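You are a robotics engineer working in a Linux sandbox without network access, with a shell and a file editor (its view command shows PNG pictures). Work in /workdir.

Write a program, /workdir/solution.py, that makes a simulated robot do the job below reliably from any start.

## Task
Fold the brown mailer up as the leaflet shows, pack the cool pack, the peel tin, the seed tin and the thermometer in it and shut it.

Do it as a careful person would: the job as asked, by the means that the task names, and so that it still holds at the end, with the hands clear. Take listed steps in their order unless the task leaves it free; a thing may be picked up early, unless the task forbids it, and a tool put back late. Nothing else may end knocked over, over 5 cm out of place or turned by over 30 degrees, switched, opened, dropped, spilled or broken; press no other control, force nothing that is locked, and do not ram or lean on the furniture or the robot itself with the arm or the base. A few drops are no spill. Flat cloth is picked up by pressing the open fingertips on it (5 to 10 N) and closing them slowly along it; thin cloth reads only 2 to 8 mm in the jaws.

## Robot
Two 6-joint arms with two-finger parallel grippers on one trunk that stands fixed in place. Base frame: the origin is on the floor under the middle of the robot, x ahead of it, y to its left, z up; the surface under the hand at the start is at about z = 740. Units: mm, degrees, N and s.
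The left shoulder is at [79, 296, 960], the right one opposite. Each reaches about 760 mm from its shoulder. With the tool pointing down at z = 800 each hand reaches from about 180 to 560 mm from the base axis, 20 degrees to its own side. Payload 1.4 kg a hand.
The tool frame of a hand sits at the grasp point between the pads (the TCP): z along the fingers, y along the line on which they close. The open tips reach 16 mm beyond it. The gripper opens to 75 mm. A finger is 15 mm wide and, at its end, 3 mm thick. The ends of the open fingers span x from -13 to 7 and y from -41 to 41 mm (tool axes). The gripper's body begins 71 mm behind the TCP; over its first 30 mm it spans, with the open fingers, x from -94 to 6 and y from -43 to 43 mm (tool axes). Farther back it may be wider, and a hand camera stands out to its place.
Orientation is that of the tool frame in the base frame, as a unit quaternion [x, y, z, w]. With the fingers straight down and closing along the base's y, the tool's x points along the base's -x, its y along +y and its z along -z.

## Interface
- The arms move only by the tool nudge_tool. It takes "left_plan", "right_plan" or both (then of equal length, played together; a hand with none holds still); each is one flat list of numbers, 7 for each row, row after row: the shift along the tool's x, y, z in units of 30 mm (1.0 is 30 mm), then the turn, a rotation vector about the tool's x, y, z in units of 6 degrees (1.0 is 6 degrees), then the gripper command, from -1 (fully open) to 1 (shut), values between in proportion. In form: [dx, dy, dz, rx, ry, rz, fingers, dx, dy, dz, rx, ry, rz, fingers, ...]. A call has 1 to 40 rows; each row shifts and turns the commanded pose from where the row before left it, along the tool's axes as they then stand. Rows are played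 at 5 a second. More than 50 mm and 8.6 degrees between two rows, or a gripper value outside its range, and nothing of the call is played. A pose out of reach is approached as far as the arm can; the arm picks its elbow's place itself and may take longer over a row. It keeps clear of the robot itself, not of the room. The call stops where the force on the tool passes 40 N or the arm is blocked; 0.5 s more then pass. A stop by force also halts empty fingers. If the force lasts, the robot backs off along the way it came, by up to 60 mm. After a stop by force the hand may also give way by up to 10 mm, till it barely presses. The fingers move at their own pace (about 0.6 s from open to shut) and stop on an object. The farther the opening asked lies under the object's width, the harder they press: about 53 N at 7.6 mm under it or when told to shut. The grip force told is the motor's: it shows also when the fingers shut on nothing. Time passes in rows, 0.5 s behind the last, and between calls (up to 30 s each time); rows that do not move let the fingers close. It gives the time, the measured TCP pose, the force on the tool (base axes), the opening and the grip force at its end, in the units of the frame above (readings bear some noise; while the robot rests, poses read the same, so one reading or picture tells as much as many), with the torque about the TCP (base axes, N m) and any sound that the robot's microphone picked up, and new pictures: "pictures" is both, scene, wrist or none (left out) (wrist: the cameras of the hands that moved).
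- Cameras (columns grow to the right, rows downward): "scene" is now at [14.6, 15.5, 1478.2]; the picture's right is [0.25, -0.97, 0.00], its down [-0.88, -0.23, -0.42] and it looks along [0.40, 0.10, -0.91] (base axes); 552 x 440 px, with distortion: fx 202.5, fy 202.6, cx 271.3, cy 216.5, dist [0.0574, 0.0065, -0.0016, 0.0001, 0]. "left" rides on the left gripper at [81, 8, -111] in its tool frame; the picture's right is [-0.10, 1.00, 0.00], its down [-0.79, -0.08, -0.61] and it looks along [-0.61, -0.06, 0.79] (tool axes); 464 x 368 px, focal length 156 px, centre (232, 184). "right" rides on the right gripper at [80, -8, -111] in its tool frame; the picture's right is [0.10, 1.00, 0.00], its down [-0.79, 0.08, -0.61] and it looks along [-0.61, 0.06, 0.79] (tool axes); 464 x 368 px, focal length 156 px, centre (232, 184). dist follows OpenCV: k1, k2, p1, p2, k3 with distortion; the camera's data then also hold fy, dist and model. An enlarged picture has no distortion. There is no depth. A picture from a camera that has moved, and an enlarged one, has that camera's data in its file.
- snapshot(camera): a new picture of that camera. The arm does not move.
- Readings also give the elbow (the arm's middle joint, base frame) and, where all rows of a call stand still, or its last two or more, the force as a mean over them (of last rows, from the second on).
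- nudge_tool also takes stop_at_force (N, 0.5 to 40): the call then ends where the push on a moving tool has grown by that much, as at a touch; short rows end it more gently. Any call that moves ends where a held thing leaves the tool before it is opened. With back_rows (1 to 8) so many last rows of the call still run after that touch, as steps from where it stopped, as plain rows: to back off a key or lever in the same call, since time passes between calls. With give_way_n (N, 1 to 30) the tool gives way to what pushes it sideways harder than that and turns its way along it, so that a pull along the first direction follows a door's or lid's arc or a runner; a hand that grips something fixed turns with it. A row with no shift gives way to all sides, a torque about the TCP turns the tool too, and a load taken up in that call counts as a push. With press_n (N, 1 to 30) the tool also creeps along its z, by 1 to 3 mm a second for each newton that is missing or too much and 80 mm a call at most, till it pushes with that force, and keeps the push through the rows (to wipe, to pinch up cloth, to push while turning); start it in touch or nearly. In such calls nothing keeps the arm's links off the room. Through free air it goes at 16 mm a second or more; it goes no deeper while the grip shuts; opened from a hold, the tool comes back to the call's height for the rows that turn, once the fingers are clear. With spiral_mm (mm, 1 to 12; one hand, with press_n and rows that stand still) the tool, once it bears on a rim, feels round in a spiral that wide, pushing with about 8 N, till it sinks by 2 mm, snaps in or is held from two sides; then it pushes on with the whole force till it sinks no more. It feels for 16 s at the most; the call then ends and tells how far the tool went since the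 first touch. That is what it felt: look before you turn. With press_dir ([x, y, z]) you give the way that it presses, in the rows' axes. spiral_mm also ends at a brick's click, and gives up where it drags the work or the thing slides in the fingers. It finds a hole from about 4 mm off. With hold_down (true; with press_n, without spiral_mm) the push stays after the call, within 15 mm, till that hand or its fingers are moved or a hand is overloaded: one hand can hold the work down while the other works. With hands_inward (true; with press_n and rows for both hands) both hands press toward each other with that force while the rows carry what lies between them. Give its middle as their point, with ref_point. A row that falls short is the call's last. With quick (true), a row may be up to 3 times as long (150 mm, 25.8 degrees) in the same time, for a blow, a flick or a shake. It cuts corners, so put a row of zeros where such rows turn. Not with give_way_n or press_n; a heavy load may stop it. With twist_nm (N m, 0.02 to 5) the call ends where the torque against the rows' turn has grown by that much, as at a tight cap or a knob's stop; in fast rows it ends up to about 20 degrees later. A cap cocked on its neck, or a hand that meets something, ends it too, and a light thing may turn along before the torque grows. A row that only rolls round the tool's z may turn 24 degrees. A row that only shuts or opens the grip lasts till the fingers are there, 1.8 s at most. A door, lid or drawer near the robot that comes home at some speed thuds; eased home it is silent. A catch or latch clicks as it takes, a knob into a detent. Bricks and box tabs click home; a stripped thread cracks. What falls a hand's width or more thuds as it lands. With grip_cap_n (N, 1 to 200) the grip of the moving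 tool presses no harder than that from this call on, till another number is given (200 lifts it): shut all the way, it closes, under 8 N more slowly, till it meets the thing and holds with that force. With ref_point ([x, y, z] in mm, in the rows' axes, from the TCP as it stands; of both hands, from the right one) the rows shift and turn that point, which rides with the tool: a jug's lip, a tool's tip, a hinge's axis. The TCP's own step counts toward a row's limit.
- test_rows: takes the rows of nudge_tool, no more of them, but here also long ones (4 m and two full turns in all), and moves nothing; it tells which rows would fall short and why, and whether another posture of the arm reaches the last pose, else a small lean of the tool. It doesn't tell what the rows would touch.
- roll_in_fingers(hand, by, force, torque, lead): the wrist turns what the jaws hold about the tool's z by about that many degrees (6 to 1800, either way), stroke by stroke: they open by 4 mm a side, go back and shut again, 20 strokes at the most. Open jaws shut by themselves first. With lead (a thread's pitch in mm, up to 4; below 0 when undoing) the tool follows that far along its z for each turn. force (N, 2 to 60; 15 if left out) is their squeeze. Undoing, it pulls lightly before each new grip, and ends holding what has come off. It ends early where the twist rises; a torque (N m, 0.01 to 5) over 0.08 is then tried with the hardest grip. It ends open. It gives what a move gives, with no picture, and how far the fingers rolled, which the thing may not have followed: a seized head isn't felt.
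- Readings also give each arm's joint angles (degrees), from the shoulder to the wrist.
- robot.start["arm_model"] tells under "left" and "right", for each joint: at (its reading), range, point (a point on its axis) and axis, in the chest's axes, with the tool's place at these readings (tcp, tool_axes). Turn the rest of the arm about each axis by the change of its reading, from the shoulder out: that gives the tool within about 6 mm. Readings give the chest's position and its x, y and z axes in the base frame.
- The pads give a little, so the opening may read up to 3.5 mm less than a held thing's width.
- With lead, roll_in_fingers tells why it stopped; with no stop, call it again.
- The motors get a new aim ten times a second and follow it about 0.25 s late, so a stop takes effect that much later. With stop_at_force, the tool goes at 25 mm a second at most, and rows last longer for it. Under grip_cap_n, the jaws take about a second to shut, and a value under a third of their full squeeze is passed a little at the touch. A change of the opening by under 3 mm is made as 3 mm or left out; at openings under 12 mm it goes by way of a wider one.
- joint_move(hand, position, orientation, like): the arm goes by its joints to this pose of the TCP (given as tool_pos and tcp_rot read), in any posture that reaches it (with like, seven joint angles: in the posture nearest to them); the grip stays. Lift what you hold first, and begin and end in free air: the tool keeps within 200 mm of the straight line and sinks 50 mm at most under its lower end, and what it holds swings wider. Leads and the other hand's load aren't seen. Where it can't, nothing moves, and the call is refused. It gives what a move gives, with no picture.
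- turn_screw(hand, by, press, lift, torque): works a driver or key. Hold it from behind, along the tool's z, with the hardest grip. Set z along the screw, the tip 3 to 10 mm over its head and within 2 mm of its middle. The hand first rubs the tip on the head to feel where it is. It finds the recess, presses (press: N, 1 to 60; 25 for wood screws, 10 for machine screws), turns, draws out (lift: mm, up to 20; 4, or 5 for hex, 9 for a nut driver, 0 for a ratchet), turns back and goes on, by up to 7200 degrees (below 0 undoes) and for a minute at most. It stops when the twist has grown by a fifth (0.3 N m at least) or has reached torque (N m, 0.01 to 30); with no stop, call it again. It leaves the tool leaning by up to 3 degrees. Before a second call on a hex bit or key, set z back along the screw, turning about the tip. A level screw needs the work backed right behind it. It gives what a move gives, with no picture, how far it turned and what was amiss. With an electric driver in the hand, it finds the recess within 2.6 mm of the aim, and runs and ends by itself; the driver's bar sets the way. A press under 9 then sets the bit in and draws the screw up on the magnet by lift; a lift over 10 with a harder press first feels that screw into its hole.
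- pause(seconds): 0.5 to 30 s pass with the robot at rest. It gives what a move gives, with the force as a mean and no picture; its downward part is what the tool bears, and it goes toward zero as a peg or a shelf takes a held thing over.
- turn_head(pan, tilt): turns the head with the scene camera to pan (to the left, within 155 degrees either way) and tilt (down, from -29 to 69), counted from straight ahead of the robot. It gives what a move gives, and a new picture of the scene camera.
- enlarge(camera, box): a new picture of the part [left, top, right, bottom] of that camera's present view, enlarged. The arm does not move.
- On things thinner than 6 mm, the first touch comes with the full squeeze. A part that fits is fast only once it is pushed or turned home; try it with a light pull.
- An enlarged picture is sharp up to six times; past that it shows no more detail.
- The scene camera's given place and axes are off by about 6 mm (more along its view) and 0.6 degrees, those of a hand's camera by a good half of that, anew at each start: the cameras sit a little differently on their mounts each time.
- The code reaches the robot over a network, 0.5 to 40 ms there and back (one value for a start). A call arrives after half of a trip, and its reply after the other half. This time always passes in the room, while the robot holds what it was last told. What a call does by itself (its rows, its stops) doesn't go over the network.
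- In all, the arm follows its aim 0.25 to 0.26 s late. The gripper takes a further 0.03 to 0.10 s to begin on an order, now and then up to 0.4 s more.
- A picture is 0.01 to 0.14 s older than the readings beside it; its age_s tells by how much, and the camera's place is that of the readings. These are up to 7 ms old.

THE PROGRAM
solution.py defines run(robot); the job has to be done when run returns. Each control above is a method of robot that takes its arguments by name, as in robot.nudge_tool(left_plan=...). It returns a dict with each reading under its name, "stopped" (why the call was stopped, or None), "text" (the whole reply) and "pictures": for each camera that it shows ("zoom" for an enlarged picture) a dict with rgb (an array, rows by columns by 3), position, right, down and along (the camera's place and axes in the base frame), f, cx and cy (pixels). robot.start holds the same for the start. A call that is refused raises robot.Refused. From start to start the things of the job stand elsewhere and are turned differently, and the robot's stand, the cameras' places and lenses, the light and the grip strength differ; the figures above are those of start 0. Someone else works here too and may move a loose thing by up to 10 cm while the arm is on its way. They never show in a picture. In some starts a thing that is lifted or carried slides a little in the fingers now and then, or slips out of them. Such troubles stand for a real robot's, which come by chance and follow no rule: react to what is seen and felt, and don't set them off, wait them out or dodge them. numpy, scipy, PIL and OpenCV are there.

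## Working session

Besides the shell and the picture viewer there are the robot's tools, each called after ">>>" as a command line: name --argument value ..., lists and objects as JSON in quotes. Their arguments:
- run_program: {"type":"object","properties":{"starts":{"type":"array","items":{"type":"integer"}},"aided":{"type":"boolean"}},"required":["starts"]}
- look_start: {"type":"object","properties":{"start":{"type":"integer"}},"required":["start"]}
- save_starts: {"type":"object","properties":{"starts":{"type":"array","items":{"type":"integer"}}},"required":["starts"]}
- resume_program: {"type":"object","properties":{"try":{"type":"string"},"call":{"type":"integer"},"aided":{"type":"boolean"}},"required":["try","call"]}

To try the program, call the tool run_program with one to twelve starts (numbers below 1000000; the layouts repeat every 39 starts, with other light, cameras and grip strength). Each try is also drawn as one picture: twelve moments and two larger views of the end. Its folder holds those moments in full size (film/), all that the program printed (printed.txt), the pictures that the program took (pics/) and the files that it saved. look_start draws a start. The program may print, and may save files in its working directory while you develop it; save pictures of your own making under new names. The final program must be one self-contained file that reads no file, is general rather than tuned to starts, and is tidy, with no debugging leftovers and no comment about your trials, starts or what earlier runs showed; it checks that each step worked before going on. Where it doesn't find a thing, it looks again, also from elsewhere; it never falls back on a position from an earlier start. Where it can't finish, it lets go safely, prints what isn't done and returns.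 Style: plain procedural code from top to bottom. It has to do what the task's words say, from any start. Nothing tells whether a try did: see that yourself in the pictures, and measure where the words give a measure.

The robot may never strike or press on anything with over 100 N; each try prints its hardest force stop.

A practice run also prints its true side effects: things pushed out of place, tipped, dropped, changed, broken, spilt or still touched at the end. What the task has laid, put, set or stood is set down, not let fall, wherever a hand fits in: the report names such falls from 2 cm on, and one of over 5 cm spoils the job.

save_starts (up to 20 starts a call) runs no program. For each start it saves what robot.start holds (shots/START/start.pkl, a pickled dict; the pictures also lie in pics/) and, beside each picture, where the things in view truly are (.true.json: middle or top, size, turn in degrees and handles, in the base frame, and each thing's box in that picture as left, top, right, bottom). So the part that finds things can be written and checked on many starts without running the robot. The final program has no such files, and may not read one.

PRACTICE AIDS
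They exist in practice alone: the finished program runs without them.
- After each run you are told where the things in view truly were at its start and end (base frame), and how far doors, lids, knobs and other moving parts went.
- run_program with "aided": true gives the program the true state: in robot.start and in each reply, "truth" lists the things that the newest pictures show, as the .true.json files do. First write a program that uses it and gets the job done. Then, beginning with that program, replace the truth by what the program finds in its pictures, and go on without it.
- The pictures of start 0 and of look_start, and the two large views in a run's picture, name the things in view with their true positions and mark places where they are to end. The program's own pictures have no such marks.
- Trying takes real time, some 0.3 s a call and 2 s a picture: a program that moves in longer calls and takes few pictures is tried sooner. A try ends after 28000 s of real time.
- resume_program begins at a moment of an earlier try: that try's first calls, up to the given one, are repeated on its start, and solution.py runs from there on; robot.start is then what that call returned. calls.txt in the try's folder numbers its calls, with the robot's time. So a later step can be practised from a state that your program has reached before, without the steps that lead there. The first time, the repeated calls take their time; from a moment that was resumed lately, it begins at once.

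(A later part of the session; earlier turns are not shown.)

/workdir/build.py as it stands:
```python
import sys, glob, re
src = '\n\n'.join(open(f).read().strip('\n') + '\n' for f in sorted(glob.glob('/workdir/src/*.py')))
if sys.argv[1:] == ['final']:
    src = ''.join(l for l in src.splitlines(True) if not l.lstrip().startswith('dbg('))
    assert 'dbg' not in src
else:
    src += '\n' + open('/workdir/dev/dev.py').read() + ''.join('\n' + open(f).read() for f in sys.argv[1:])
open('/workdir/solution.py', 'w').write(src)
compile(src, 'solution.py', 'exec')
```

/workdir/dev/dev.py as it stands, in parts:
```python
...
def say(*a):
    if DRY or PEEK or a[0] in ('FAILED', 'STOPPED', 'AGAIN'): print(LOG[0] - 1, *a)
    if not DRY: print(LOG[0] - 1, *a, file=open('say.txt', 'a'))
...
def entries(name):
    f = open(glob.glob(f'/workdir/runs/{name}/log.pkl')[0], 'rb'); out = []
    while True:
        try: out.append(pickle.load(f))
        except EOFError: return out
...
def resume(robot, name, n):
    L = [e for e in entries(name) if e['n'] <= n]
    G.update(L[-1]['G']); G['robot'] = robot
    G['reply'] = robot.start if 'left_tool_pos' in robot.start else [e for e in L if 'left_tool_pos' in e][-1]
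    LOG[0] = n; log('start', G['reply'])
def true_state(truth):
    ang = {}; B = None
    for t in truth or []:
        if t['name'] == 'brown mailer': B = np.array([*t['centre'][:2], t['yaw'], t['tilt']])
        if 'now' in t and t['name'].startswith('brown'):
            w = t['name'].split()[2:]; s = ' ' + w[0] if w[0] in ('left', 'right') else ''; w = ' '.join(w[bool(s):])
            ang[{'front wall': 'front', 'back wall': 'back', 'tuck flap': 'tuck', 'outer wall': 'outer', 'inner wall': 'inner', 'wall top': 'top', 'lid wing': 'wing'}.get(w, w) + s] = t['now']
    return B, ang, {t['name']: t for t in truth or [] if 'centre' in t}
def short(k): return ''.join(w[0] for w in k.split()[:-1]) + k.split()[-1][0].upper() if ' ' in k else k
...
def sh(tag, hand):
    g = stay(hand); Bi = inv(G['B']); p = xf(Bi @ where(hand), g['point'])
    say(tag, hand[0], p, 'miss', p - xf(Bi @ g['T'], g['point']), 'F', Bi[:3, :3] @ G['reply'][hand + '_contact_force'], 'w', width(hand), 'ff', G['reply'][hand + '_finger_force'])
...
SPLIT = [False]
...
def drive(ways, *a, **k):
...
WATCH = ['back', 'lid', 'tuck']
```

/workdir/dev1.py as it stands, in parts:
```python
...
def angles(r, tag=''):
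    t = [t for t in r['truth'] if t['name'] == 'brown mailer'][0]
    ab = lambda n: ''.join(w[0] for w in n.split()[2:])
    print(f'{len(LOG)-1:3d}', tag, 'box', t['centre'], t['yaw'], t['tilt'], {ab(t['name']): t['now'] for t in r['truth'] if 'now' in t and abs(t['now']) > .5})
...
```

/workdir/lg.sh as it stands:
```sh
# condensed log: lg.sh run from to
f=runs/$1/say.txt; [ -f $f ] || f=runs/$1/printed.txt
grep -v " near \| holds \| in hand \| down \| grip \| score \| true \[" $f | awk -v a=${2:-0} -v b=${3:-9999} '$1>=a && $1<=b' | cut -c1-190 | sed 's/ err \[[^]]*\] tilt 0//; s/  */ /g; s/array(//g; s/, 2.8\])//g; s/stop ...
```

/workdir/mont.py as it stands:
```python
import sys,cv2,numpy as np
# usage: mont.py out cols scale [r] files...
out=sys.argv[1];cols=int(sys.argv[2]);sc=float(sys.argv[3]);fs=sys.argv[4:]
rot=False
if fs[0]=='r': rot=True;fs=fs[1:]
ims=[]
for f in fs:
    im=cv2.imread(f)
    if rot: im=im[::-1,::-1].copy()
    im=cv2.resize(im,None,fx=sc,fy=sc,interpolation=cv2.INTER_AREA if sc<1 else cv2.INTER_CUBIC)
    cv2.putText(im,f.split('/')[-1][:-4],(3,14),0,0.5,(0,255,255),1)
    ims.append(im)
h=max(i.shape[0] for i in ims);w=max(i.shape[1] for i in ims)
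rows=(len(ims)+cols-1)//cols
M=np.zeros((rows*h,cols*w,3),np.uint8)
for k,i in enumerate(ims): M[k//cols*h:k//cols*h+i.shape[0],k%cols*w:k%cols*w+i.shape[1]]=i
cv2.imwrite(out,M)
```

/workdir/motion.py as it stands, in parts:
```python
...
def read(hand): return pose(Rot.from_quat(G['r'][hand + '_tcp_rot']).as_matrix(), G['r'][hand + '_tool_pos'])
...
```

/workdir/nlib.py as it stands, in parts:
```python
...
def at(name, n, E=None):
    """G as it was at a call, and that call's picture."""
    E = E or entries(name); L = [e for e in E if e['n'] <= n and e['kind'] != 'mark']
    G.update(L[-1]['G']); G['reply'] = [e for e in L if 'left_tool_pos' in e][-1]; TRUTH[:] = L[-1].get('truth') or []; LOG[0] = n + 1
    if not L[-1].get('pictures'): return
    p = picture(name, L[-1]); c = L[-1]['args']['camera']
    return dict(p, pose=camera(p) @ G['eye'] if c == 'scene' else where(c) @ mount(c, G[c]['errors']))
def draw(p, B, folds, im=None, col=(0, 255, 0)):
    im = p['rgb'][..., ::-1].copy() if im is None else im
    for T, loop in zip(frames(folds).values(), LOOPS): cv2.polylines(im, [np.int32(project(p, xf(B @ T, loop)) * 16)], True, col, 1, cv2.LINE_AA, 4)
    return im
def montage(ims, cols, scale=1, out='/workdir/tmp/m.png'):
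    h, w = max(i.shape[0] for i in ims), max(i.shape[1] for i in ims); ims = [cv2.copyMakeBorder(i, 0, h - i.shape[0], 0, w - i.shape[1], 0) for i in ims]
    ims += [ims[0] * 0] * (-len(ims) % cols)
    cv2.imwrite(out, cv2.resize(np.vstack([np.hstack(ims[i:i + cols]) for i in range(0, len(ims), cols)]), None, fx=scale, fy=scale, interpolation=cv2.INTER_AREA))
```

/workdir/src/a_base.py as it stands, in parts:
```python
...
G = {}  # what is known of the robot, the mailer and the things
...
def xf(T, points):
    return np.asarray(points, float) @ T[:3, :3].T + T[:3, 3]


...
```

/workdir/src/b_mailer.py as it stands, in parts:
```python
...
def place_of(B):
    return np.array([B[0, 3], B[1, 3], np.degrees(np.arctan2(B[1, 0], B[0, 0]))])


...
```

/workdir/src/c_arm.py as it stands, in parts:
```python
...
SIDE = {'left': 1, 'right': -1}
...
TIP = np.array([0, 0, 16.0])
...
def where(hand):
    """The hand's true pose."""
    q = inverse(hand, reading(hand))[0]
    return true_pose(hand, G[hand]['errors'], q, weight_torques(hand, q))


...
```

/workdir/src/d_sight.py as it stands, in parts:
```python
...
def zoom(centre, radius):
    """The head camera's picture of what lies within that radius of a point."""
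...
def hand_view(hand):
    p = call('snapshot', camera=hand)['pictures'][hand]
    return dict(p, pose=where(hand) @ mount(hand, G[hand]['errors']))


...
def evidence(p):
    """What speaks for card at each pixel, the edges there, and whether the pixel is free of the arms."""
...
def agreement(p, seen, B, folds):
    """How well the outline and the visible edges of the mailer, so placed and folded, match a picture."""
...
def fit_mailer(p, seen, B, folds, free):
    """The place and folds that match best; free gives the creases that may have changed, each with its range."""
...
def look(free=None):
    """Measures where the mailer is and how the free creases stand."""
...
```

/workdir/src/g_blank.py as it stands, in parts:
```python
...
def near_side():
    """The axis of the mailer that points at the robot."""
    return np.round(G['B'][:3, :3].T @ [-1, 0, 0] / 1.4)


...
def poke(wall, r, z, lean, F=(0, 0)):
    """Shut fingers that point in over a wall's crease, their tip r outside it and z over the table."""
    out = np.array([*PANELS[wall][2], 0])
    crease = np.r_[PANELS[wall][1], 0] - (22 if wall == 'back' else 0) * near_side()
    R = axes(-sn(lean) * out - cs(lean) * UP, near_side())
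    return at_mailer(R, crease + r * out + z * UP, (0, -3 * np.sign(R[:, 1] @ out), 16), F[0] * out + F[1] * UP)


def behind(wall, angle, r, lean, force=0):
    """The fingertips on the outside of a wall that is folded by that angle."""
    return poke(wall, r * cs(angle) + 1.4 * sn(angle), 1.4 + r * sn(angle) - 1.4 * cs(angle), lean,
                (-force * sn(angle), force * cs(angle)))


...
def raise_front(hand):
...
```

```bash
cd /workdir && python3 - <<'E'
exec(open('/workdir/nlib.py').read())
for name,a,b in ('091_start1',179,186),('091_start2',188,194),('091_start3',190,200):
    E=entries(name); print(name)
    for e in E:
        if a<=e['n']<=b and e['kind']=='nudge_tool':
            at(name,e['n'],E); Bi=inv(G['B']); A=e['args']; s=''
            for h in SIDE:
                s+=f" {h[0]} {xf(Bi@where(h),TIP).round(0)} F {np.round(Bi[:3,:3]@e[h+'_contact_force'])}"
            print(e['n'],{k[0]:len(v)//7 for k,v in A.items() if 'plan' in k},s)
E
sh lg.sh 091_start2 186 204; sh lg.sh 091_start11 208 250; sh lg.sh 091_start12 200 226; grep -h "front wall up\" \|MARK folding the front" -B1 runs/091_start*/say.txt | grep look | cut -c1-90
```

```text
091_start1
179 {'r': 8}  l [-68. 382. 150.] F [0. 1. 1.] r [  -1. -147.   47.] F [-3.  0.  2.]
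180 {'l': 15}  l [  8.  11. 264.] F [-5.  7. -5.] r [   0. -145.   49.] F [-2.  1.  3.]
181 {'l': 11}  l [ 7. 12. 13.] F [-1. -0.  2.] r [   0. -145.   49.] F [-2.  0.  2.]
182 {'l': 4}  l [ 5. 12.  3.] F [ 1. -1. 23.] r [   0. -145.   49.] F [-2.  1.  2.]
183 {'r': 8}  l [ 5. 12.  3.] F [ 0.  0. 22.] r [  -4. -106.    9.] F [ 1. -6. -3.]
184 {'r': 19}  l [ 6. 13.  6.] F [-6.  7.  3.] r [ -5. -23.  29.] F [ 1. -2. -0.]
185 {'l': 1}  l [ 6. 14.  6.] F [ 3. -3.  8.] r [ -5. -23.  29.] F [ 2. -3.  2.]
186 {'r': 1}  l [ 6. 14.  6.] F [ 2. -4.  8.] r [ -5. -23.  29.] F [ 3. -4.  5.]
091_start2
188 {'r': 8}  l [-48. 382. 150.] F [3. 1. 0.] r [  -2. -146.   45.] F [-3.  2.  2.]
189 {'l': 16}  l [  5.  10. 264.] F [-5.  8. -5.] r [   0. -144.   47.] F [-3.  1.  2.]
190 {'l': 11}  l [ 4. 12. 14.] F [-1. -0.  2.] r [   0. -144.   47.] F [-2.  1.  2.]
191 {'l': 4}  l [ 4. 12.  2.] F [ 2. -3. 22.] r [   0. -144.   47.] F [-2.  2.  2.]
192 {'r': 8}  l [ 4. 12.  2.] F [ 2. -1. 22.] r [  -2. -105.    7.] F [ 1. -4. -4.]
193 {'r': 19}  l [ 4. 15.  5.] F [ 5. -5.  5.] r [ -3. -21.  28.] F [ 3. -3.  0.]
194 {'l': 1}  l [ 4. 15.  5.] F [ 5. -5. 10.] r [ -3. -21.  28.] F [ 2. -3.  0.]
091_start3
191 {'r': 11}  l [-43. -36.  85.] F [-1.  0. -2.] r [-20.  73.  30.] F [0. 1. 3.]
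192 {'r': 2}  l [-43. -36.  85.] F [-1.  0. -2.] r [-25. 109.  63.] F [-2. -1. -4.]
193 {'r': 5}  l [-43. -36.  85.] F [-1. -0. -2.] r [-28. 256.  68.] F [-1. -0. -4.]
194 {'l': 9, 'r': 9}  l [  77. -226.  149.] F [-3.  0.  0.] r [ 43. 389. 152.] F [-3. -1.  1.]
196 {'l': 9}  l [   3. -146.   45.] F [4. 2. 1.] r [ 38. 404. 151.] F [-2. -1. -0.]
197 {'r': 15}  l [   2. -144.   47.] F [2. 3. 3.] r [ -5.  10. 263.] F [ 4.  6. -4.]
198 {'r': 11}  l [   2. -144.   47.] F [3. 1. 1.] r [-6. 13. 15.] F [0. 0. 1.]
199 {'r': 4}  l [   2. -144.   47.] F [3. 1. 2.] r [-5. 13.  3.] F [-2. -3. 20.]
200 {'l': 8}  l [   3. -104.    5.] F [-4. -2. -3.] r [-5. 13.  3.] F [-1. -1. 20.]
187 look [333. -74. -1.] back:84/81 lid:-27/-23 tuck:17/17
187 MARK folding the front wall up t=328
188 TILTED left 14
193 STOPPED  19 (left hand): the force on the tool passed its limit at 40 N (t
193 FAILED folding the front wall up  19 (left hand): the force on the tool passed its limit at 40 N (the readings are from after the stop)
201 look [333. -40. -1.] front:59/79 back:85 lid:-29/-22
201 AGAIN folding the front wall up
202 TILTED left 10
212 look [347. -76. 1.] back:85/83 lid:-25/-24 tuck:14/17
212 MARK folding the front wall up t=364
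213 TILTED left 14
218 STOPPED  19 (left hand): the force on the tool passed its limit at 40 N (t
218 FAILED folding the front wall up  19 (left hand): the force on the tool passed its limit at 40 N (the readings are from after the stop)
226 look [347. -42. 2.] front:49/76 back:86 lid:-27/-24
226 AGAIN folding the front wall up
227 TILTED left 12
232 STOPPED  19 (left hand): the force on the tool passed its limit at 40 N (t
232 FAILED folding the front wall up  19 (left hand): the force on the tool passed its limit at 40 N (the readings are from after the stop)
240 look [350. -23. 2.] front:54/79 back:88/75 lid:-30/-24
240 AGAIN folding the front wall up
241 TILTED left 10
249 TILTED left 10
203 look [ 324. -100. -5.] front:86/87 back:83/84 lid:-24/-26
203 MARK turning the mailer to face the robot t=374
203 TILTED left 16
206 FAILED turning the mailer to face the robot out of reach
208 TILTED left 4
208 TILTED left 4
212 look [326. -99. -4.] front:86/87 back:77/76 lid:-27/-26 tuck:16/17
212 AGAIN turning the mailer to face the robot
212 TILTED left 16
215 FAILED turning the mailer to face the robot out of reach
216 TILTED left 2
220 look [327. -97. -3.] front:85/86 back:77/76 lid:-27/-26 tuck:16/17
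220 AGAIN turning the mailer to face the robot
220 TILTED left 16
178 look [341. -76.  -4.] err [1.2 1.9 0.4] tilt 0 back:86/83 lid:-28/-26 tuck:16/16
212 look [347. -76.   1.] err [-3.1  5.6 -0.1] tilt 0 back:85/83 lid:-25/-24 tuck:14/17
190 look [ 324. -105.   -4.] err [ 3.4 -1.2  0.1] tilt 0 back:82/84 lid:-23/-26 tuck:14/17
182 look [363. -67.  -1.] err [ 6.9 -5.4 -0.9] tilt 0 back:86 lid:-29/-26 tuck:21/17
187 look [333. -74.  -1.] err [-3.2  6.2  0.9] tilt 0 back:84/81 lid:-27/-23 tuck:17/17
195 look [355.  91. 177.] err [-6.3  3.5  0.8] tilt 0 back:83/84 lid:-24 tuck:17/17
222 look [327. -79.  -1.] err [-4.  -2.9  0.1] tilt 0 back:85/84 lid:-27/-25 tuck:20/17
201 look [358. -71.   6.] err [-7.7  2.4  1. ] tilt 0 back:88 lid:-31/-24 tuck:20/17
231 look [336. -70.   2.] err [ 4.3  1.3 -0.2] tilt 0 back:86 lid:-29/-27 tuck:26/27
181 look [ 333.   97. -180.] err [-6.1  2.3  0.4] tilt 0 back:86/84 lid:-29/-26 tuck:22/17
```

```bash
cd /workdir && cat > tmp/r2.py <<'E'
PEEK = True
def run(robot):
    resume(robot, '091_start1', 178); look()
    global overfold
    o = overfold
    def overfold(*a):
        SPLIT[0] = True; WATCH[:] = ['front', 'back', 'lid']; o(*a)
    global sh
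    d = _drive
    def _d(ways, *a, **k):
        d(ways, *a, **k); sh('holder', 'left'); say(np.round(G['reply']['left_ft_torque'], 1), G['reply']['text'][-200:] if 'clear' in G['reply']['text'] else '')
    globals()['_drive'] = _d
    try: raise_front('right')
    except Stopped as e: print(G['reply']['text'])
    zoom(xf(G['B'], [0, 0, 80]), 200); hand_view('right')
E
python3 build.py tmp/r2.py; sed -n 176,180p runs/091_start1/calls.txt
```

```text
176 303.0 s nudge_tool
177 305.4 s nudge_tool
178 305.4 s enlarge
179 313.0 s nudge_tool
180 316.6 s nudge_tool
```

>>> resume_program --try "091_start1" --call 178 --aided true

```text
start 1: the program ran to its end; ended at 351 s after 47 calls; force stops 0; side effects: none; picture: runs/092_start1/film.png
truly, at the start (base frame, mm): brown mailer middle [390.0, -48.0, 741.0], turned -52.0 degrees; cool pack middle [490.0, 278.0, 749.0], turned 16.0 degrees; brown mailer inside top [394.0, -46.0, 743.0], turned -52.0 degrees; peel tin middle [502.0, 183.0, 749.0], turned 3.0 degrees; seed tin middle [532.0, -306.0, 749.0], turned 165.0 degrees; thermometer middle [502.0, -469.0, 748.0], turned -46.0 degrees; brown mailer left wall top middle [295.0, 74.0, 741.0], turned to 0.0 degrees (shut 90.0, open 0.0); brown mailer left outer wall middle [315.0, 49.0, 741.0], turned to -0.0 degrees (shut 90.0, open 0.0); brown mailer left inner wall middle [276.0, 99.0, 741.0], turned to 0.0 degrees (shut 90.0, open 0.0); brown mailer left back ear middle [386.0, 94.0, 741.0], turned to 0.0 degrees (shut 90.0, open 0.0); brown mailer left front ear middle [253.0, -9.0, 741.0], turned to -0.0 degrees (shut 90.0, open 0.0); brown mailer left lid wing middle [461.0, 138.0, 741.0], turned to 0.0 degrees (shut 90.0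, open 0.0); brown mailer back wall middle [458.0, 5.0, 741.0], turned to -0.0 degrees (shut 90.0, open 0.0); brown mailer front wall middle [323.0, -100.0, 741.0], turned to 0.0 degrees (shut 90.0, open 0.0); brown mailer lid middle [524.0, 56.0, 741.0], turned to -0.0 degrees (shut 90.0, open 0.0); brown mailer right front ear middle [395.0, -190.0, 741.0], turned to -0.0 degrees (shut 90.0, open 0.0)
truly, at the end (base frame, mm): brown mailer middle [340.0, -78.0, 741.0], turned -4.0 degrees; cool pack middle [441.0, 400.0, 749.0], turned -1.0 degrees; brown mailer inside top [340.0, -74.0, 743.0], turned -4.0 degrees; peel tin middle [335.0, 444.0, 749.0], turned 18.0 degrees; seed tin middle [401.0, -390.0, 749.0], turned -180.0 degrees; thermometer middle [502.0, -469.0, 748.0], turned -46.0 degrees; brown mailer front wall middle [334.0, -161.0, 752.0], turned to 22.3 degrees (shut 90.0, open 0.0); brown mailer right front ear middle [449.0, -168.0, 752.0], turned to 0.1 degrees (shut 90.0, open 0.0); brown mailer left front ear middle [220.0, -152.0, 752.0], turned to 0.0 degrees (shut 90.0, open 0.0); brown mailer back wall middle [344.0, -18.0, 770.0], turned to 83.2 degrees (shut 90.0, open 0.0); brown mailer right outer wall middle [462.0, -87.0, 742.0], turned to 0.4 degrees (shut 90.0, open 0.0); brown mailer left outer wall middle [218.0, -69.0, 741.0], turned to -0.1 degrees (shut 90.0, open 0.0); brown mailer right wall top middle [495.0, -89.0, 742.0], turned to -0.1 degrees (shut 90.0, open 0.0); brown mailer left wall top middle [186.0, -67.0, 741.0], turned to -0.0 degrees (shut 90.0, open 0.0); brown mailer lid middle [347.0, 15.0, 846.0], turned to -25.5 degrees (shut 90.0, open 0.0); brown mailer right back ear middle [459.0, -21.0, 768.0],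 turned to -12.6 degrees (shut 90.0, open 0.0)
truly, parts that move: brown mailer left wall top turns from 90 (shut) to 0 (open) degrees: 0 at the start, 0 to 0 on the way, -0 at the end; brown mailer left outer wall turns from 90 (shut) to 0 (open) degrees: -0 at the start, -0.5 to -0 on the way, -0.1 at the end; brown mailer left inner wall turns from 90 (shut) to 0 (open) degrees: 0 at the start, 0 to 0 on the way, -0 at the end; brown mailer left back ear turns from 90 (shut) to 0 (open) degrees: 0 at the start, -27.7 to 0.4 on the way, -12.6 at the end; brown mailer left front ear turns from 90 (shut) to 0 (open) degrees: -0 at the start, -0 to -0 on the way, 0 at the end; brown mailer left lid wing turns from 90 (shut) to 0 (open) degrees: 0 at the start, -0.1 to 0.6 on the way, 0.5 at the end; brown mailer back wall turns from 90 (shut) to 0 (open) degrees: -0 at the start, -0.4 to 147.6 on the way, 83.2 at the end; brown mailer front wall turns from 90 (shut) to 0 (open) degrees: 0 at the start, 0 to 44.8 on the way, 22.3 at the end
] F [-1.2 -0.2 23.5] w 0.0 ff 43.8
201 [0.1 0.1 0. ] 
202 r [ -5. -25.  31.] miss [-5.  0. -3.] F [ 0. -1.  3.] w 0 ff 33 [340. -78.  -4.   0.] back:83 front:22 lid:-26 d -172 off 63
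203 holder l [-0.9 12.2  1.7] miss [-0.9  0.2 -1.1] F [-0.6 -0.  22.8] w 0.0 ff 43.5
203 [-0.   0.1  0. ] 
204 r [ -5. -22.  14.] miss [ -5.  -1. -14.] F [-0. -1.  4.] w 0 ff 33 [340. -78.  -4.   0.] back:83 front:22 lid:-26 d -186 off 52
206 peek peak [340. -78.  -4.   0.] back:83 beL:-13 beR:-13 front:22 lid:-26
207 holder l [-0.9 12.3  1.7] miss [-0.9  0.3 -1.1] F [ 0.  -0.2 24.4] w 0.0 ff 44.1
207 [0.  0.1 0. ] 
208 r [ -0. -28.  29.] miss [-0. -1. -4.] F [-1.  1. -4.] w 0 ff 32 [340. -78.  -4.   0.] back:83 front:22 lid:-26 d -175 off 64
209 holder l [-0.9 12.3  1.7] miss [-0.9  0.3 -1.1] F [ 0.3  1.4 23.5] w 0.0 ff 44.3
209 [-0.   0.1 -0. ] 
210 r [  1. -37.  38.] miss [1. 1. 1.] F [-0.  1. -3.] w 0 ff 33 [340. -78.  -4.   0.] back:83 front:22 lid:-26 d -170 off 76
211 holder l [-0.9 12.3  1.7] miss [-0.9  0.3 -1.1] F [-0.   0.3 23.2] w 0.0 ff 43.8
211 [-0.   0.1 -0. ] 
212 r [  1. -51.  42.] miss [1. 0. 2.] F [ 1.  1. -4.] w 0 ff 33 [340. -78.  -4.   0.] back:83 front:22 lid:-26 d -173 off 91
213 holder l [-0.9 12.3  1.7] miss [-0.9  0.3 -1.1] F [ 0.9 -0.4 22.8] w 0.0 ff 43.7
213 [-0.   0.1 -0. ] 
214 r [  0. -65.  40.] miss [ 0. -0.  1.] F [-3.  2.  4.] w 0 ff 33 [340. -78.  -4.   0.] back:83 front:22 lid:-26 d -182 off 102
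215 holder l [-0.9 12.3  1.7] miss [-0.9  0.3 -1.1] F [ 0.4 -0.5 22.5] w 0.0 ff 43.6
215 [ 0.   0.1 -0. ] 
216 r [ -1. -71.  37.] miss [-1.  0.  0.] F [-2.  2.  3.] w 0 ff 34 [340. -78.  -4.   0.] back:83 front:22 lid:-26 d -187 off 106
217 holder l [-0.9 12.3  1.7] miss [-0.9  0.3 -1.1] F [ 0.2  0.4 23.4] w 0.0 ff 43.8
217 [-0.   0.1 -0. ] 
218 r [   5. -105.   76.] miss [ 5.  1. -1.] F [ 0.  0. -3.] w 0 ff 32 [340. -78.  -4.   0.] back:83 front:22 lid:-26 d -167 off 154
219 holder l [-0.1 11.2  5.7] miss [-0.1 -0.8 -1.1] F [ 3.7 -4.8  1.5] w 0.0 ff 43.1
219 [0. 0. 0.] 
220 l [-0. 11.  6.] miss [-0. -1. -1.] F [ 4. -5.  2.] w 0 ff 43 [340. -78.  -4.   0.] back:83 front:22 lid:-26 d -178 off 19
220 TILTED left 14
221 holder l [  1.1   9.2 261.6] miss [ 1.1 -2.8 -1.2] F [-5.2  7.1 -4.1] w 0.0 ff 43.7
221 [-0.1  0.  -0.1] 
222 l [  1.   9. 262.] miss [ 1. -3. -1.] F [-5.  7. -4.] w 0 ff 44 [340. -78.  -4.   0.] back:83 front:22 lid:-26 d 86 off 115
223 holder l [-71.1 383.  259.8] miss [ 0.1  0.1 -0.2] F [2.3 0.  1.5] w 0.0 ff 43.4
223 [0.  0.1 0. ]
```

```bash
cd /workdir && grep " r \[" runs/092_start1/printed.txt | head -12 | cut -c1-130; ls runs/092_start1 | head -8; python3 mont.py tmp/m.png 3 1 runs/092_start1/L{188,190,200}_zoom.png
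```

```text
186 r [  -3. -103.   19.] miss [-3.  1.  2.] F [ 2. -2. -4.] w 0 ff 33 [340. -78.  -4.   0.] back:83 front:22 lid:-26 d -218 off 1
188 r [ -3. -96.  31.] miss [-3.  1.  4.] F [-0.  1.  2.] w 0 ff 32 [340. -78.  -4.   0.] back:83 front:22 lid:-26 d -203 off 127
190 r [ -3. -88.  39.] miss [-3.  1.  3.] F [-2.  2.  3.] w 0 ff 33 [340. -78.  -4.   0.] back:83 front:22 lid:-26 d -192 off 122
192 r [ -2. -76.  48.] miss [-2.  3.  5.] F [ 4. -2. -4.] w 0 ff 33 [340. -78.  -4.   0.] back:83 front:22 lid:-26 d -179 off 116
194 r [ -2. -64.  50.] miss [-2.  4.  3.] F [ 0. -1. -4.] w 0 ff 33 [340. -78.  -4.   0.] back:83 front:22 lid:-26 d -172 off 106
196 r [ -2. -52.  51.] miss [-2.  4.  3.] F [ 3. -2. -4.] w 0 ff 32 [340. -78.  -4.   0.] back:83 front:22 lid:-26 d -166 off 96
198 r [ -2. -42.  49.] miss [-2.  3.  3.] F [ 1. -1.  0.] w 0 ff 33 [340. -78.  -4.   0.] back:83 front:22 lid:-26 d -163 off 86
200 r [ -4. -32.  40.] miss [-4.  2. -1.] F [ 1. -0.  3.] w 0 ff 33 [340. -78.  -4.   0.] back:83 front:22 lid:-26 d -167 off 73
202 r [ -5. -25.  31.] miss [-5.  0. -3.] F [ 0. -1.  3.] w 0 ff 33 [340. -78.  -4.   0.] back:83 front:22 lid:-26 d -172 off 63
204 r [ -5. -22.  14.] miss [ -5.  -1. -14.] F [-0. -1.  4.] w 0 ff 33 [340. -78.  -4.   0.] back:83 front:22 lid:-26 d -186 off 5
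208 r [ -0. -28.  29.] miss [-0. -1. -4.] F [-1.  1. -4.] w 0 ff 32 [340. -78.  -4.   0.] back:83 front:22 lid:-26 d -175 off 64
210 r [  1. -37.  38.] miss [1. 1. 1.] F [-0.  1. -3.] w 0 ff 33 [340. -78.  -4.   0.] back:83 front:22 lid:-26 d -170 off 76
L178_zoom.png
L179_zoom.png
L186_zoom.png
L188_zoom.png
L190_zoom.png
L192_zoom.png
L194_zoom.png
L196_zoom.png
```

View /workdir/tmp/m.png

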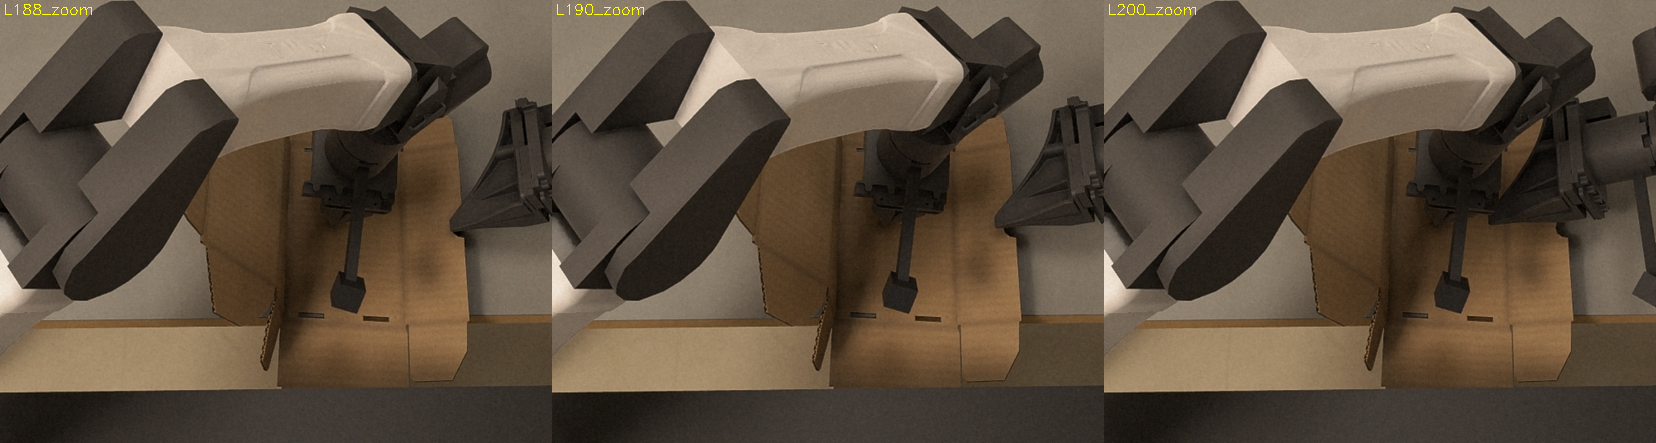

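```bash
cd /workdir && python3 - <<'E'
s=open('src/g_blank.py').read()
s=s.replace("- (22 if wall == 'back' else 0) * near_side()","- 24 * near_side()  # beside the front wall's thumb notch")
open('src/g_blank.py','w').write(s)
exec(open('/workdir/nlib.py').read())
E=entries('091_start1'); print([e for e in E if e['n']==184][0]['text'][:900])
E
cat > tmp/r2.py <<'E'
PEEK = True
def run(robot):
    resume(robot, '091_start1', 178); look()
    global overfold
    o = overfold
    def overfold(*a):
        SPLIT[0] = True; WATCH[:] = ['front', 'back', 'lid', 'front ear left']; o(*a)
    d = _drive
    def _d(ways, *a, **k):
        d(ways, *a, **k)
        if SPLIT[0] is False and 'right' in ways: sh('holder', 'left')
    globals()['_drive'] = _d
    try: raise_front('right')
    except Stopped as e: print(G['reply']['text'])
    zoom(xf(G['B'], [0, 0, 80]), 200); hand_view('right')
    open('out.txt','w').write('')
PEEK = False
E
python3 build.py tmp/r2.py
```

```text
time: 327.5
left_tool_pos: [342.7, -71.8, 763.6]
left_tcp_rot: [0.057, 0.991, 0.056, 0.111]
left_contact_force: [-5.6, 7.4, 3.1]
left_ft_torque: [-0.06, 0.03, -0.01]
left_grip_width: 0.0
left_finger_force: 44.4
left_joint angles: [53.9, 59.2, 0.0, 64.7, 52.9, 104.0, 46.9]
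left_elbow: [206.1, 101.0, 1095.0]
right_tool_pos: [334.1, -113.1, 776.4]
right_tcp_rot: [0.015, 0.857, 0.514, 0.008]
right_contact_force: [1.0, -1.7, -0.1]
right_ft_torque: [-0.05, -0.09, -0.05]
right_grip_width: 0.0
right_finger_force: 32.7
right_joint angles: [7.1, 41.6, 0.0, 128.9, -6.8, 29.4, 18.7]
right_elbow: [254.1, -276.0, 1157.0]
right joints allow a turn about the tool's z of: [100.0, -140.0]
chest position: [-0.1, -0.0, 960.1]
chest axes: [[1.0, 0.0, 0.0001], [0.0, 1.0, 0.0001], [-0.0001, -0.0001, 1.0]]
head pan, tilt: [-0.1, 60.1]
stops so far: 1, the hardest at 40 N
stopped in row 19 (left hand): the force
```

>>> resume_program --try "091_start1" --call 178 --aided true

```text
start 1: the program ran to its end; ended at 330 s after 27 calls; force stops 1, the hardest at 40 N; side effects: post box is still touched; post box front is still touched; picture: runs/093_start1/film.png
truly, at the start (base frame, mm): brown mailer middle [390.0, -48.0, 741.0], turned -52.0 degrees; cool pack middle [490.0, 278.0, 749.0], turned 16.0 degrees; brown mailer inside top [394.0, -46.0, 743.0], turned -52.0 degrees; peel tin middle [502.0, 183.0, 749.0], turned 3.0 degrees; seed tin middle [532.0, -306.0, 749.0], turned 165.0 degrees; thermometer middle [502.0, -469.0, 748.0], turned -46.0 degrees; brown mailer left wall top middle [295.0, 74.0, 741.0], turned to 0.0 degrees (shut 90.0, open 0.0); brown mailer left outer wall middle [315.0, 49.0, 741.0], turned to -0.0 degrees (shut 90.0, open 0.0); brown mailer left inner wall middle [276.0, 99.0, 741.0], turned to 0.0 degrees (shut 90.0, open 0.0); brown mailer left back ear middle [386.0, 94.0, 741.0], turned to 0.0 degrees (shut 90.0, open 0.0); brown mailer left front ear middle [253.0, -9.0, 741.0],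 turned to -0.0 degrees (shut 90.0, open 0.0); brown mailer left lid wing middle [461.0, 138.0, 741.0], turned to 0.0 degrees (shut 90.0, open 0.0); brown mailer back wall middle [458.0, 5.0, 741.0], turned to -0.0 degrees (shut 90.0, open 0.0); brown mailer front wall middle [323.0, -100.0, 741.0], turned to 0.0 degrees (shut 90.0, open 0.0); brown mailer lid middle [524.0, 56.0, 741.0], turned to -0.0 degrees (shut 90.0, open 0.0); brown mailer right front ear middle [395.0, -190.0, 741.0], turned to -0.0 degrees (shut 90.0, open 0.0)
truly, at the end (base frame, mm): brown mailer middle [340.0, -75.0, 741.0], turned -3.0 degrees; cool pack middle [441.0, 400.0, 749.0], turned -1.0 degrees; brown mailer inside top [340.0, -71.0, 743.0], turned -3.0 degrees; peel tin middle [335.0, 444.0, 749.0], turned 18.0 degrees; seed tin middle [401.0, -390.0, 749.0], turned -180.0 degrees; thermometer middle [502.0, -469.0, 748.0], turned -46.0 degrees; brown mailer front wall middle [338.0, -109.0, 760.0], turned to 140.5 degrees (shut 90.0, open 0.0); brown mailer back wall middle [344.0, -14.0, 770.0], turned to 81.6 degrees (shut 90.0, open 0.0); brown mailer right outer wall middle [462.0, -82.0, 742.0], turned to 0.6 degrees (shut 90.0, open 0.0); brown mailer lid middle [346.0, 21.0, 845.0], turned to -25.4 degrees (shut 90.0, open 0.0); brown mailer right back ear middle [458.0, -16.0, 768.0], turned to -12.6 degrees (shut 90.0, open 0.0); brown mailer left front ear middle [224.0, -107.0, 764.0], turned to -13.8 degrees (shut 90.0, open 0.0); brown mailer left outer wall middle [218.0, -68.0, 742.0], turned to 0.1 degrees (shut 90.0, open 0.0); brown mailer left back ear middle [230.0, -2.0, 768.0], turned to -12.6 degrees (shut 90.0, open 0.0); brown mailer right lid wing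 middle [449.0, 15.0, 845.0], turned to -0.6 degrees (shut 90.0, open 0.0); brown mailer left wall top middle [185.0, -66.0, 742.0], turned to 0.1 degrees (shut 90.0, open 0.0)
truly, parts that move: brown mailer left wall top turns from 90 (shut) to 0 (open) degrees: 0 at the start, 0 to 0.1 on the way, 0.1 at the end; brown mailer left outer wall turns from 90 (shut) to 0 (open) degrees: -0 at the start, -0.1 to 0.1 on the way, 0.1 at the end; brown mailer left inner wall turns from 90 (shut) to 0 (open) degrees: 0 at the start, 0 to 0 on the way, -0 at the end; brown mailer left back ear turns from 90 (shut) to 0 (open) degrees: 0 at the start, -12.6 to 0 on the way, -12.6 at the end; brown mailer left front ear turns from 90 (shut) to 0 (open) degrees: -0 at the start, -14.4 to -0 on the way, -13.8 at the end; brown mailer left lid wing turns from 90 (shut) to 0 (open) degrees: 0 at the start, 0 to 0.5 on the way, 0.5 at the end; brown mailer back wall turns from 90 (shut) to 0 (open) degrees: -0 at the start, -0 to 83.3 on the way, 81.6 at the end; brown mailer front wall turns from 90 (shut) to 0 (open) degrees: 0 at the start, 0 to 140.6 on the way, 140.5 at the end
203 STOPPED stopped in row 2 (left hand): the force on the tool passed its limit at 40 N (th
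time: 329.6
left_tool_pos: [342.8, -72.3, 763.7]
left_tcp_rot: [0.057, 0.991, 0.056, 0.11]
left_contact_force: [0.5, 0.5, 6.2]
left_ft_torque: [-0.01, 0.03, 0.04]
left_grip_width: 0.0
left_finger_force: 44.2
left_joint angles: [53.8, 59.6, 0.0, 64.1, 53.3, 103.8, 46.9]
left_elbow: [205.9, 99.9, 1094.1]
right_tool_pos: [360.0, -114.8, 775.8]
right_tcp_rot: [0.014, 0.858, 0.513, 0.017]
right_contact_force: [-0.1, -2.9, 0.6]
right_ft_torque: [-0.07, -0.08, -0.03]
right_grip_width: 0.0
right_finger_force: 33.3
right_joint angles: [6.3, 43.9, 0.0, 122.8, -3.0, 29.5, 17.7]
right_elbow: [262.1, -277.9, 1150.0]
right joints allow a turn about the tool's z of: [90.0, -140.0]
chest position: [-0.1, -0.0, 960.1]
chest axes: [[1.0, 0.0, 0.0001], [0.0, 1.0, 0.0001], [-0.0001, -0.0001, 1.0]]
head pan, tilt: [-0.1, 60.1]
stops so far: 1, the hardest at 40 N
stopped in row 2 (left hand): the force on the tool passed its limit at 40 N (the readings are from after the stop); the commanded pose is now the measured one
```

```bash
cd /workdir && cut -c1-150 runs/093_start1/say.txt | sed 's/w 0.*ff [0-9.]*//; s/ d .*//' | head -30
```

```text
179 look [341. -77.  -4.] err [1.2 1.3 0.3] tilt 0 front:16/17 back:86/83 lid:-28/-26 tuck:16/16 beR:-13 beL:-13
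180 holder l [-69.5 382.3 150.4] miss [ 1.7 -0.6  0.4] F [1.7 1.5 1.1] 
180 TILTED left 14
184 holder l [-0.8 12.5  1.7] miss [-0.8  0.5 -1.1] F [-2.1  1.5 22.1] 
185 holder l [-0.9 12.5  1.7] miss [-0.9  0.5 -1.1] F [-0.9  2.6 22.1] 
186 r [  23. -103.   18.] miss [-1.  0.  1.] F [ 1. -0. -4.] 
187 holder l [-1.  12.6  1.7] miss [-1.   0.6 -1.1] F [-1.3  1.  21.5] 
188 r [ 23. -99.  26.] miss [-1. -2. -2.] F [-5.  1.  1.] 
189 holder l [-1.  12.6  1.7] miss [-1.   0.6 -1.1] F [-1.1  0.4 22.2] 
190 r [ 22. -92.  33.] miss [-2. -3. -4.] F [-2. -3.  2.] 
191 holder l [-1.  12.7  1.7] miss [-1.   0.7 -1.1] F [-0.7  0.9 21.9] 
192 r [ 22. -81.  39.] miss [-2. -2. -4.] F [ 3. -8. -4.] 
193 holder l [-1.  12.7  1.7] miss [-1.   0.7 -1.1] F [-1.3  1.2 22. ] 
194 r [ 22. -69.  43.] miss [-2. -1. -4.] F [ 4. -6. -4.] 
195 holder l [-1.  12.7  1.7] miss [-1.   0.7 -1.1] F [-0.6  0.7 22.2] 
196 r [ 22. -56.  45.] miss [-2. -0. -3.] F [ 1. -5. -4.] 
197 holder l [-1.  12.7  1.7] miss [-1.   0.7 -1.1] F [-0.6  1.4 22.6] 
198 r [ 23. -44.  45.] miss [-1.  0. -1.] F [ 2. -5.  2.] 
199 holder l [-1.  12.7  1.7] miss [-1.   0.7 -1.1] F [ 0.3  0.  23. ] 
200 r [ 21. -34.  39.] miss [-3.  0. -2.] F [-0. -5.  5.] 
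201 holder l [-1.  12.8  1.7] miss [-1.   0.8 -1.1] F [-0.8  1.1 22. ] 
202 r [ 21. -26.  32.] miss [-3. -0. -1.] F [ 0. -7.  7.] 
203 STOPPED stopped in row 2 (left hand): the force on the tool passed its limit at 40 N (th
```

```bash
cd /workdir && cat > tmp/r2.py <<'E'
def run(robot):
    resume(robot, '091_start1', 178); look()
    global overfold
    def overfold(hand, wall, angles, leans, holder=None):
        def way(angle, force, r=0):
            return behind(wall, angle, r or 50 - angle / 25, np.interp(angle, angles, leans), force)
        drive({hand: [way(a, 1 + a / 25) for a in np.linspace(angles[0], 136, 9)]}, 10)
        for a, f in (138, 9), (140, 12), (142, 14), (144, 17), (146, 20), (146, 24):
            try: drive({hand: way(a, f)}, 10)
            finally:
                zoom(xf(G['B'], [0, 0, 40]), 160); r = G['reply']; t = true_state(TRUTH)
                print(a, f, r['left_tool_pos'], r['left_contact_force'], r['left_ft_torque'], r['right_tool_pos'], r['right_contact_force'], t[0], t[1].get('front'), t[1].get('front ear left'), t[1].get('outer left'))
    try: raise_front('right')
    except Stopped as e: pass
E
python3 build.py tmp/r2.py
```

```text
(no output)
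```

>>> resume_program --try "091_start1" --call 178 --aided true

```text
start 1: the program ran to its end; ended at 334 s after 21 calls; force stops 0; side effects: post box front is still touched; picture: runs/094_start1/film.png
truly, at the start (base frame, mm): brown mailer middle [390.0, -48.0, 741.0], turned -52.0 degrees; cool pack middle [490.0, 278.0, 749.0], turned 16.0 degrees; brown mailer inside top [394.0, -46.0, 743.0], turned -52.0 degrees; peel tin middle [502.0, 183.0, 749.0], turned 3.0 degrees; seed tin middle [532.0, -306.0, 749.0], turned 165.0 degrees; thermometer middle [502.0, -469.0, 748.0], turned -46.0 degrees; brown mailer left wall top middle [295.0, 74.0, 741.0], turned to 0.0 degrees (shut 90.0, open 0.0); brown mailer left outer wall middle [315.0, 49.0, 741.0], turned to -0.0 degrees (shut 90.0, open 0.0); brown mailer left inner wall middle [276.0, 99.0, 741.0], turned to 0.0 degrees (shut 90.0, open 0.0); brown mailer left back ear middle [386.0, 94.0, 741.0], turned to 0.0 degrees (shut 90.0, open 0.0); brown mailer left front ear middle [253.0, -9.0, 741.0], turned to -0.0 degrees (shut 90.0, open 0.0); brown mailer left lid wing middle [461.0, 138.0, 741.0], turned to 0.0 degrees (shut 90.0, open 0.0); brown mailer back wall middle [458.0, 5.0, 741.0], turned to -0.0 degrees (shut 90.0, open 0.0); brown mailer front wall middle [323.0, -100.0, 741.0], turned to 0.0 degrees (shut 90.0, open 0.0); brown mailer lid middle [524.0, 56.0, 741.0], turned to -0.0 degrees (shut 90.0, open 0.0); brown mailer right front ear middle [395.0, -190.0, 741.0], turned to -0.0 degrees (shut 90.0, open 0.0)
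truly, at the end (base frame, mm): brown mailer middle [339.0, -75.0, 741.0], turned -3.0 degrees; cool pack middle [441.0, 400.0, 749.0], turned -1.0 degrees; brown mailer inside top [339.0, -71.0, 743.0], turned -3.0 degrees; peel tin middle [335.0, 444.0, 749.0], turned 18.0 degrees; seed tin middle [401.0, -390.0, 749.0], turned -180.0 degrees; thermometer middle [502.0, -469.0, 748.0], turned -46.0 degrees; brown mailer front wall middle [337.0, -105.0, 754.0], turned to 153.7 degrees (shut 90.0, open 0.0); brown mailer right front ear middle [443.0, -121.0, 771.0], turned to -49.4 degrees (shut 90.0, open 0.0); brown mailer back wall middle [343.0, -14.0, 770.0], turned to 81.8 degrees (shut 90.0, open 0.0); brown mailer right outer wall middle [461.0, -81.0, 742.0], turned to 0.6 degrees (shut 90.0, open 0.0); brown mailer left front ear middle [231.0, -109.0, 771.0], turned to -49.4 degrees (shut 90.0, open 0.0); brown mailer right back ear middle [457.0, -15.0, 768.0], turned to -12.6 degrees (shut 90.0, open 0.0); brown mailer right wall top middle [494.0, -83.0, 742.0], turned to -0.1 degrees (shut 90.0, open 0.0); brown mailer left outer wall middle [217.0, -68.0, 741.0], turned to -0.1 degrees (shut 90.0, open 0.0); brown mailer lid middle [345.0, 21.0, 845.0], turned to -25.5 degrees (shut 90.0, open 0.0); brown mailer left back ear middle [229.0, -2.0, 768.0], turned to -12.6 degrees (shut 90.0, open 0.0)
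truly, parts that move: brown mailer left wall top turns from 90 (shut) to 0 (open) degrees: 0 at the start, 0 to 0 on the way, -0 at the end; brown mailer left outer wall turns from 90 (shut) to 0 (open) degrees: -0 at the start, -0.1 to -0 on the way, -0.1 at the end; brown mailer left inner wall turns from 90 (shut) to 0 (open) degrees: 0 at the start, 0 to 0 on the way, -0 at the end; brown mailer left back ear turns from 90 (shut) to 0 (open) degrees: 0 at the start, -12.6 to 0 on the way, -12.6 at the end; brown mailer left front ear turns from 90 (shut) to 0 (open) degrees: -0 at the start, -49.4 to -0 on the way, -49.4 at the end; brown mailer left lid wing turns from 90 (shut) to 0 (open) degrees: 0 at the start, 0 to 0.5 on the way, 0.5 at the end; brown mailer back wall turns from 90 (shut) to 0 (open) degrees: -0 at the start, -0 to 83.3 on the way, 81.8 at the end; brown mailer front wall turns from 90 (shut) to 0 (open) degrees: 0 at the start, 0 to 153.7 on the way, 153.7 at the end
138 9 [341.8, -73.2, 760.5] [1.4, -1.0, 24.0] [0.03, 0.16, 0.03] [358.1, -118.3, 776.8] [-0.9, -7.6, 8.8] [340. -78.  -4.   0.] 138.4 -6.3 -0.1
140 12 [341.8, -73.2, 760.5] [0.7, -1.5, 23.3] [0.08, 0.15, 0.03] [358.3, -116.6, 775.1] [-2.2, -9.2, 10.5] [340. -78.  -4.   0.] 141.3 -12.4 -0.1
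142 14 [341.9, -73.1, 760.5] [0.2, -1.3, 22.9] [0.07, 0.05, 0.03] [358.3, -115.7, 773.8] [-3.8, -9.8, 10.5] [340. -78.  -4.   0.] 143.2 -17.5 -0.1
144 17 [341.9, -73.1, 760.5] [0.1, -1.2, 23.4] [0.02, 0.04, 0.06] [358.4, -114.4, 771.7] [-4.9, -11.4, 11.5] [340. -78.  -4.   0.] 145.7 -23.9 -0.1
146 20 [341.9, -73.0, 760.5] [0.9, -1.4, 22.9] [-0.04, 0.1, 0.04] [357.9, -113.3, 769.7] [0.1, -14.2, 14.5] [340. -78.  -4.   0.] 148.4 -31.3 -0.1
146 24 [341.9, -73.0, 760.5] [0.3, -1.5, 22.7] [-0.02, 0.05, 0.02] [358.3, -112.6, 768.5] [0.6, -11.0, 12.2] [340. -78.  -4.   0.] 150.6 -41.2 -0.1
```

```bash
cd /workdir && python3 - <<'E'
exec(open('/workdir/nlib.py').read())
ims=[]
for name,n in ('091_start1',192),('091_start2',201),('091_start11',226),('091_start11',240):
    p=at(name,n); B,ang,_=true_state(TRUTH); seen=evidence(p)
    B1,f=fit_mailer(p,seen,G['B'],G['folds'],{'front': (10, 100), 'back': (65, 100), 'lid': (-45, 20)})
    print(name,place_of(B1),{k:round(v) for k,v in f.items()},{short(k):round(v) for k,v in ang.items() if abs(v)>3})
    a=np.array([agreement(p,seen,B1,{**f,'front':x}) for x in range(20,101,5)]); print((a-a.max()).round())
    ims.append(np.hstack([p['rgb'][...,::-1],draw(p,B1,f)])[60:380])
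montage(ims,2,.85)
E
```

```text
091_start1 [341.9 -43.3  -1.1] {'front': 54, 'tuck': 16, 'back': 87, 'back ear right': -13, 'back ear left': -13, 'lid': -31} {'tuck': 17, 'front': 78, 'lid': -25}
[-404. -384. -353. -307. -250. -177.  -57.    0. -125. -242. -305. -375. -426. -540. -658. -723. -779.]
091_start2 [333.1 -40.   -0.7] {'front': 59, 'tuck': 17, 'back': 85, 'back ear right': -13, 'back ear left': -13, 'lid': -29} {'tuck': 17, 'front': 79, 'feL': -6, 'lid': -22, 'feR': -6}
[-522. -501. -467. -423. -358. -274. -185.  -61.    0. -143. -269. -353. -423. -518. -712. -805. -857.]
091_start11 [346.7 -41.9   1.9] {'front': 49, 'tuck': 14, 'back': 86, 'back ear right': -13, 'back ear left': -13, 'lid': -27} {'tuck': 17, 'front': 76, 'lid': -24}
[ -401.  -370.  -332.  -267.  -187.   -68.     0.   -86.  -267.  -367.  -445.  -544.  -615.  -783.  -926. -1028. -1086.]
091_start11 [349.6 -23.4   2.3] {'front': 54, 'tuck': 14, 'back': 88, 'back ear right': -13, 'back ear left': -13, 'lid': -30} {'tuck': 17, 'feL': -5, 'front': 79, 'lid': -24, 'feR': -5, 'back': 75}
[-427. -393. -349. -290. -231. -154.  -40.    0. -121. -263. -355. -431. -512. -702. -819. -918. -966.]
```

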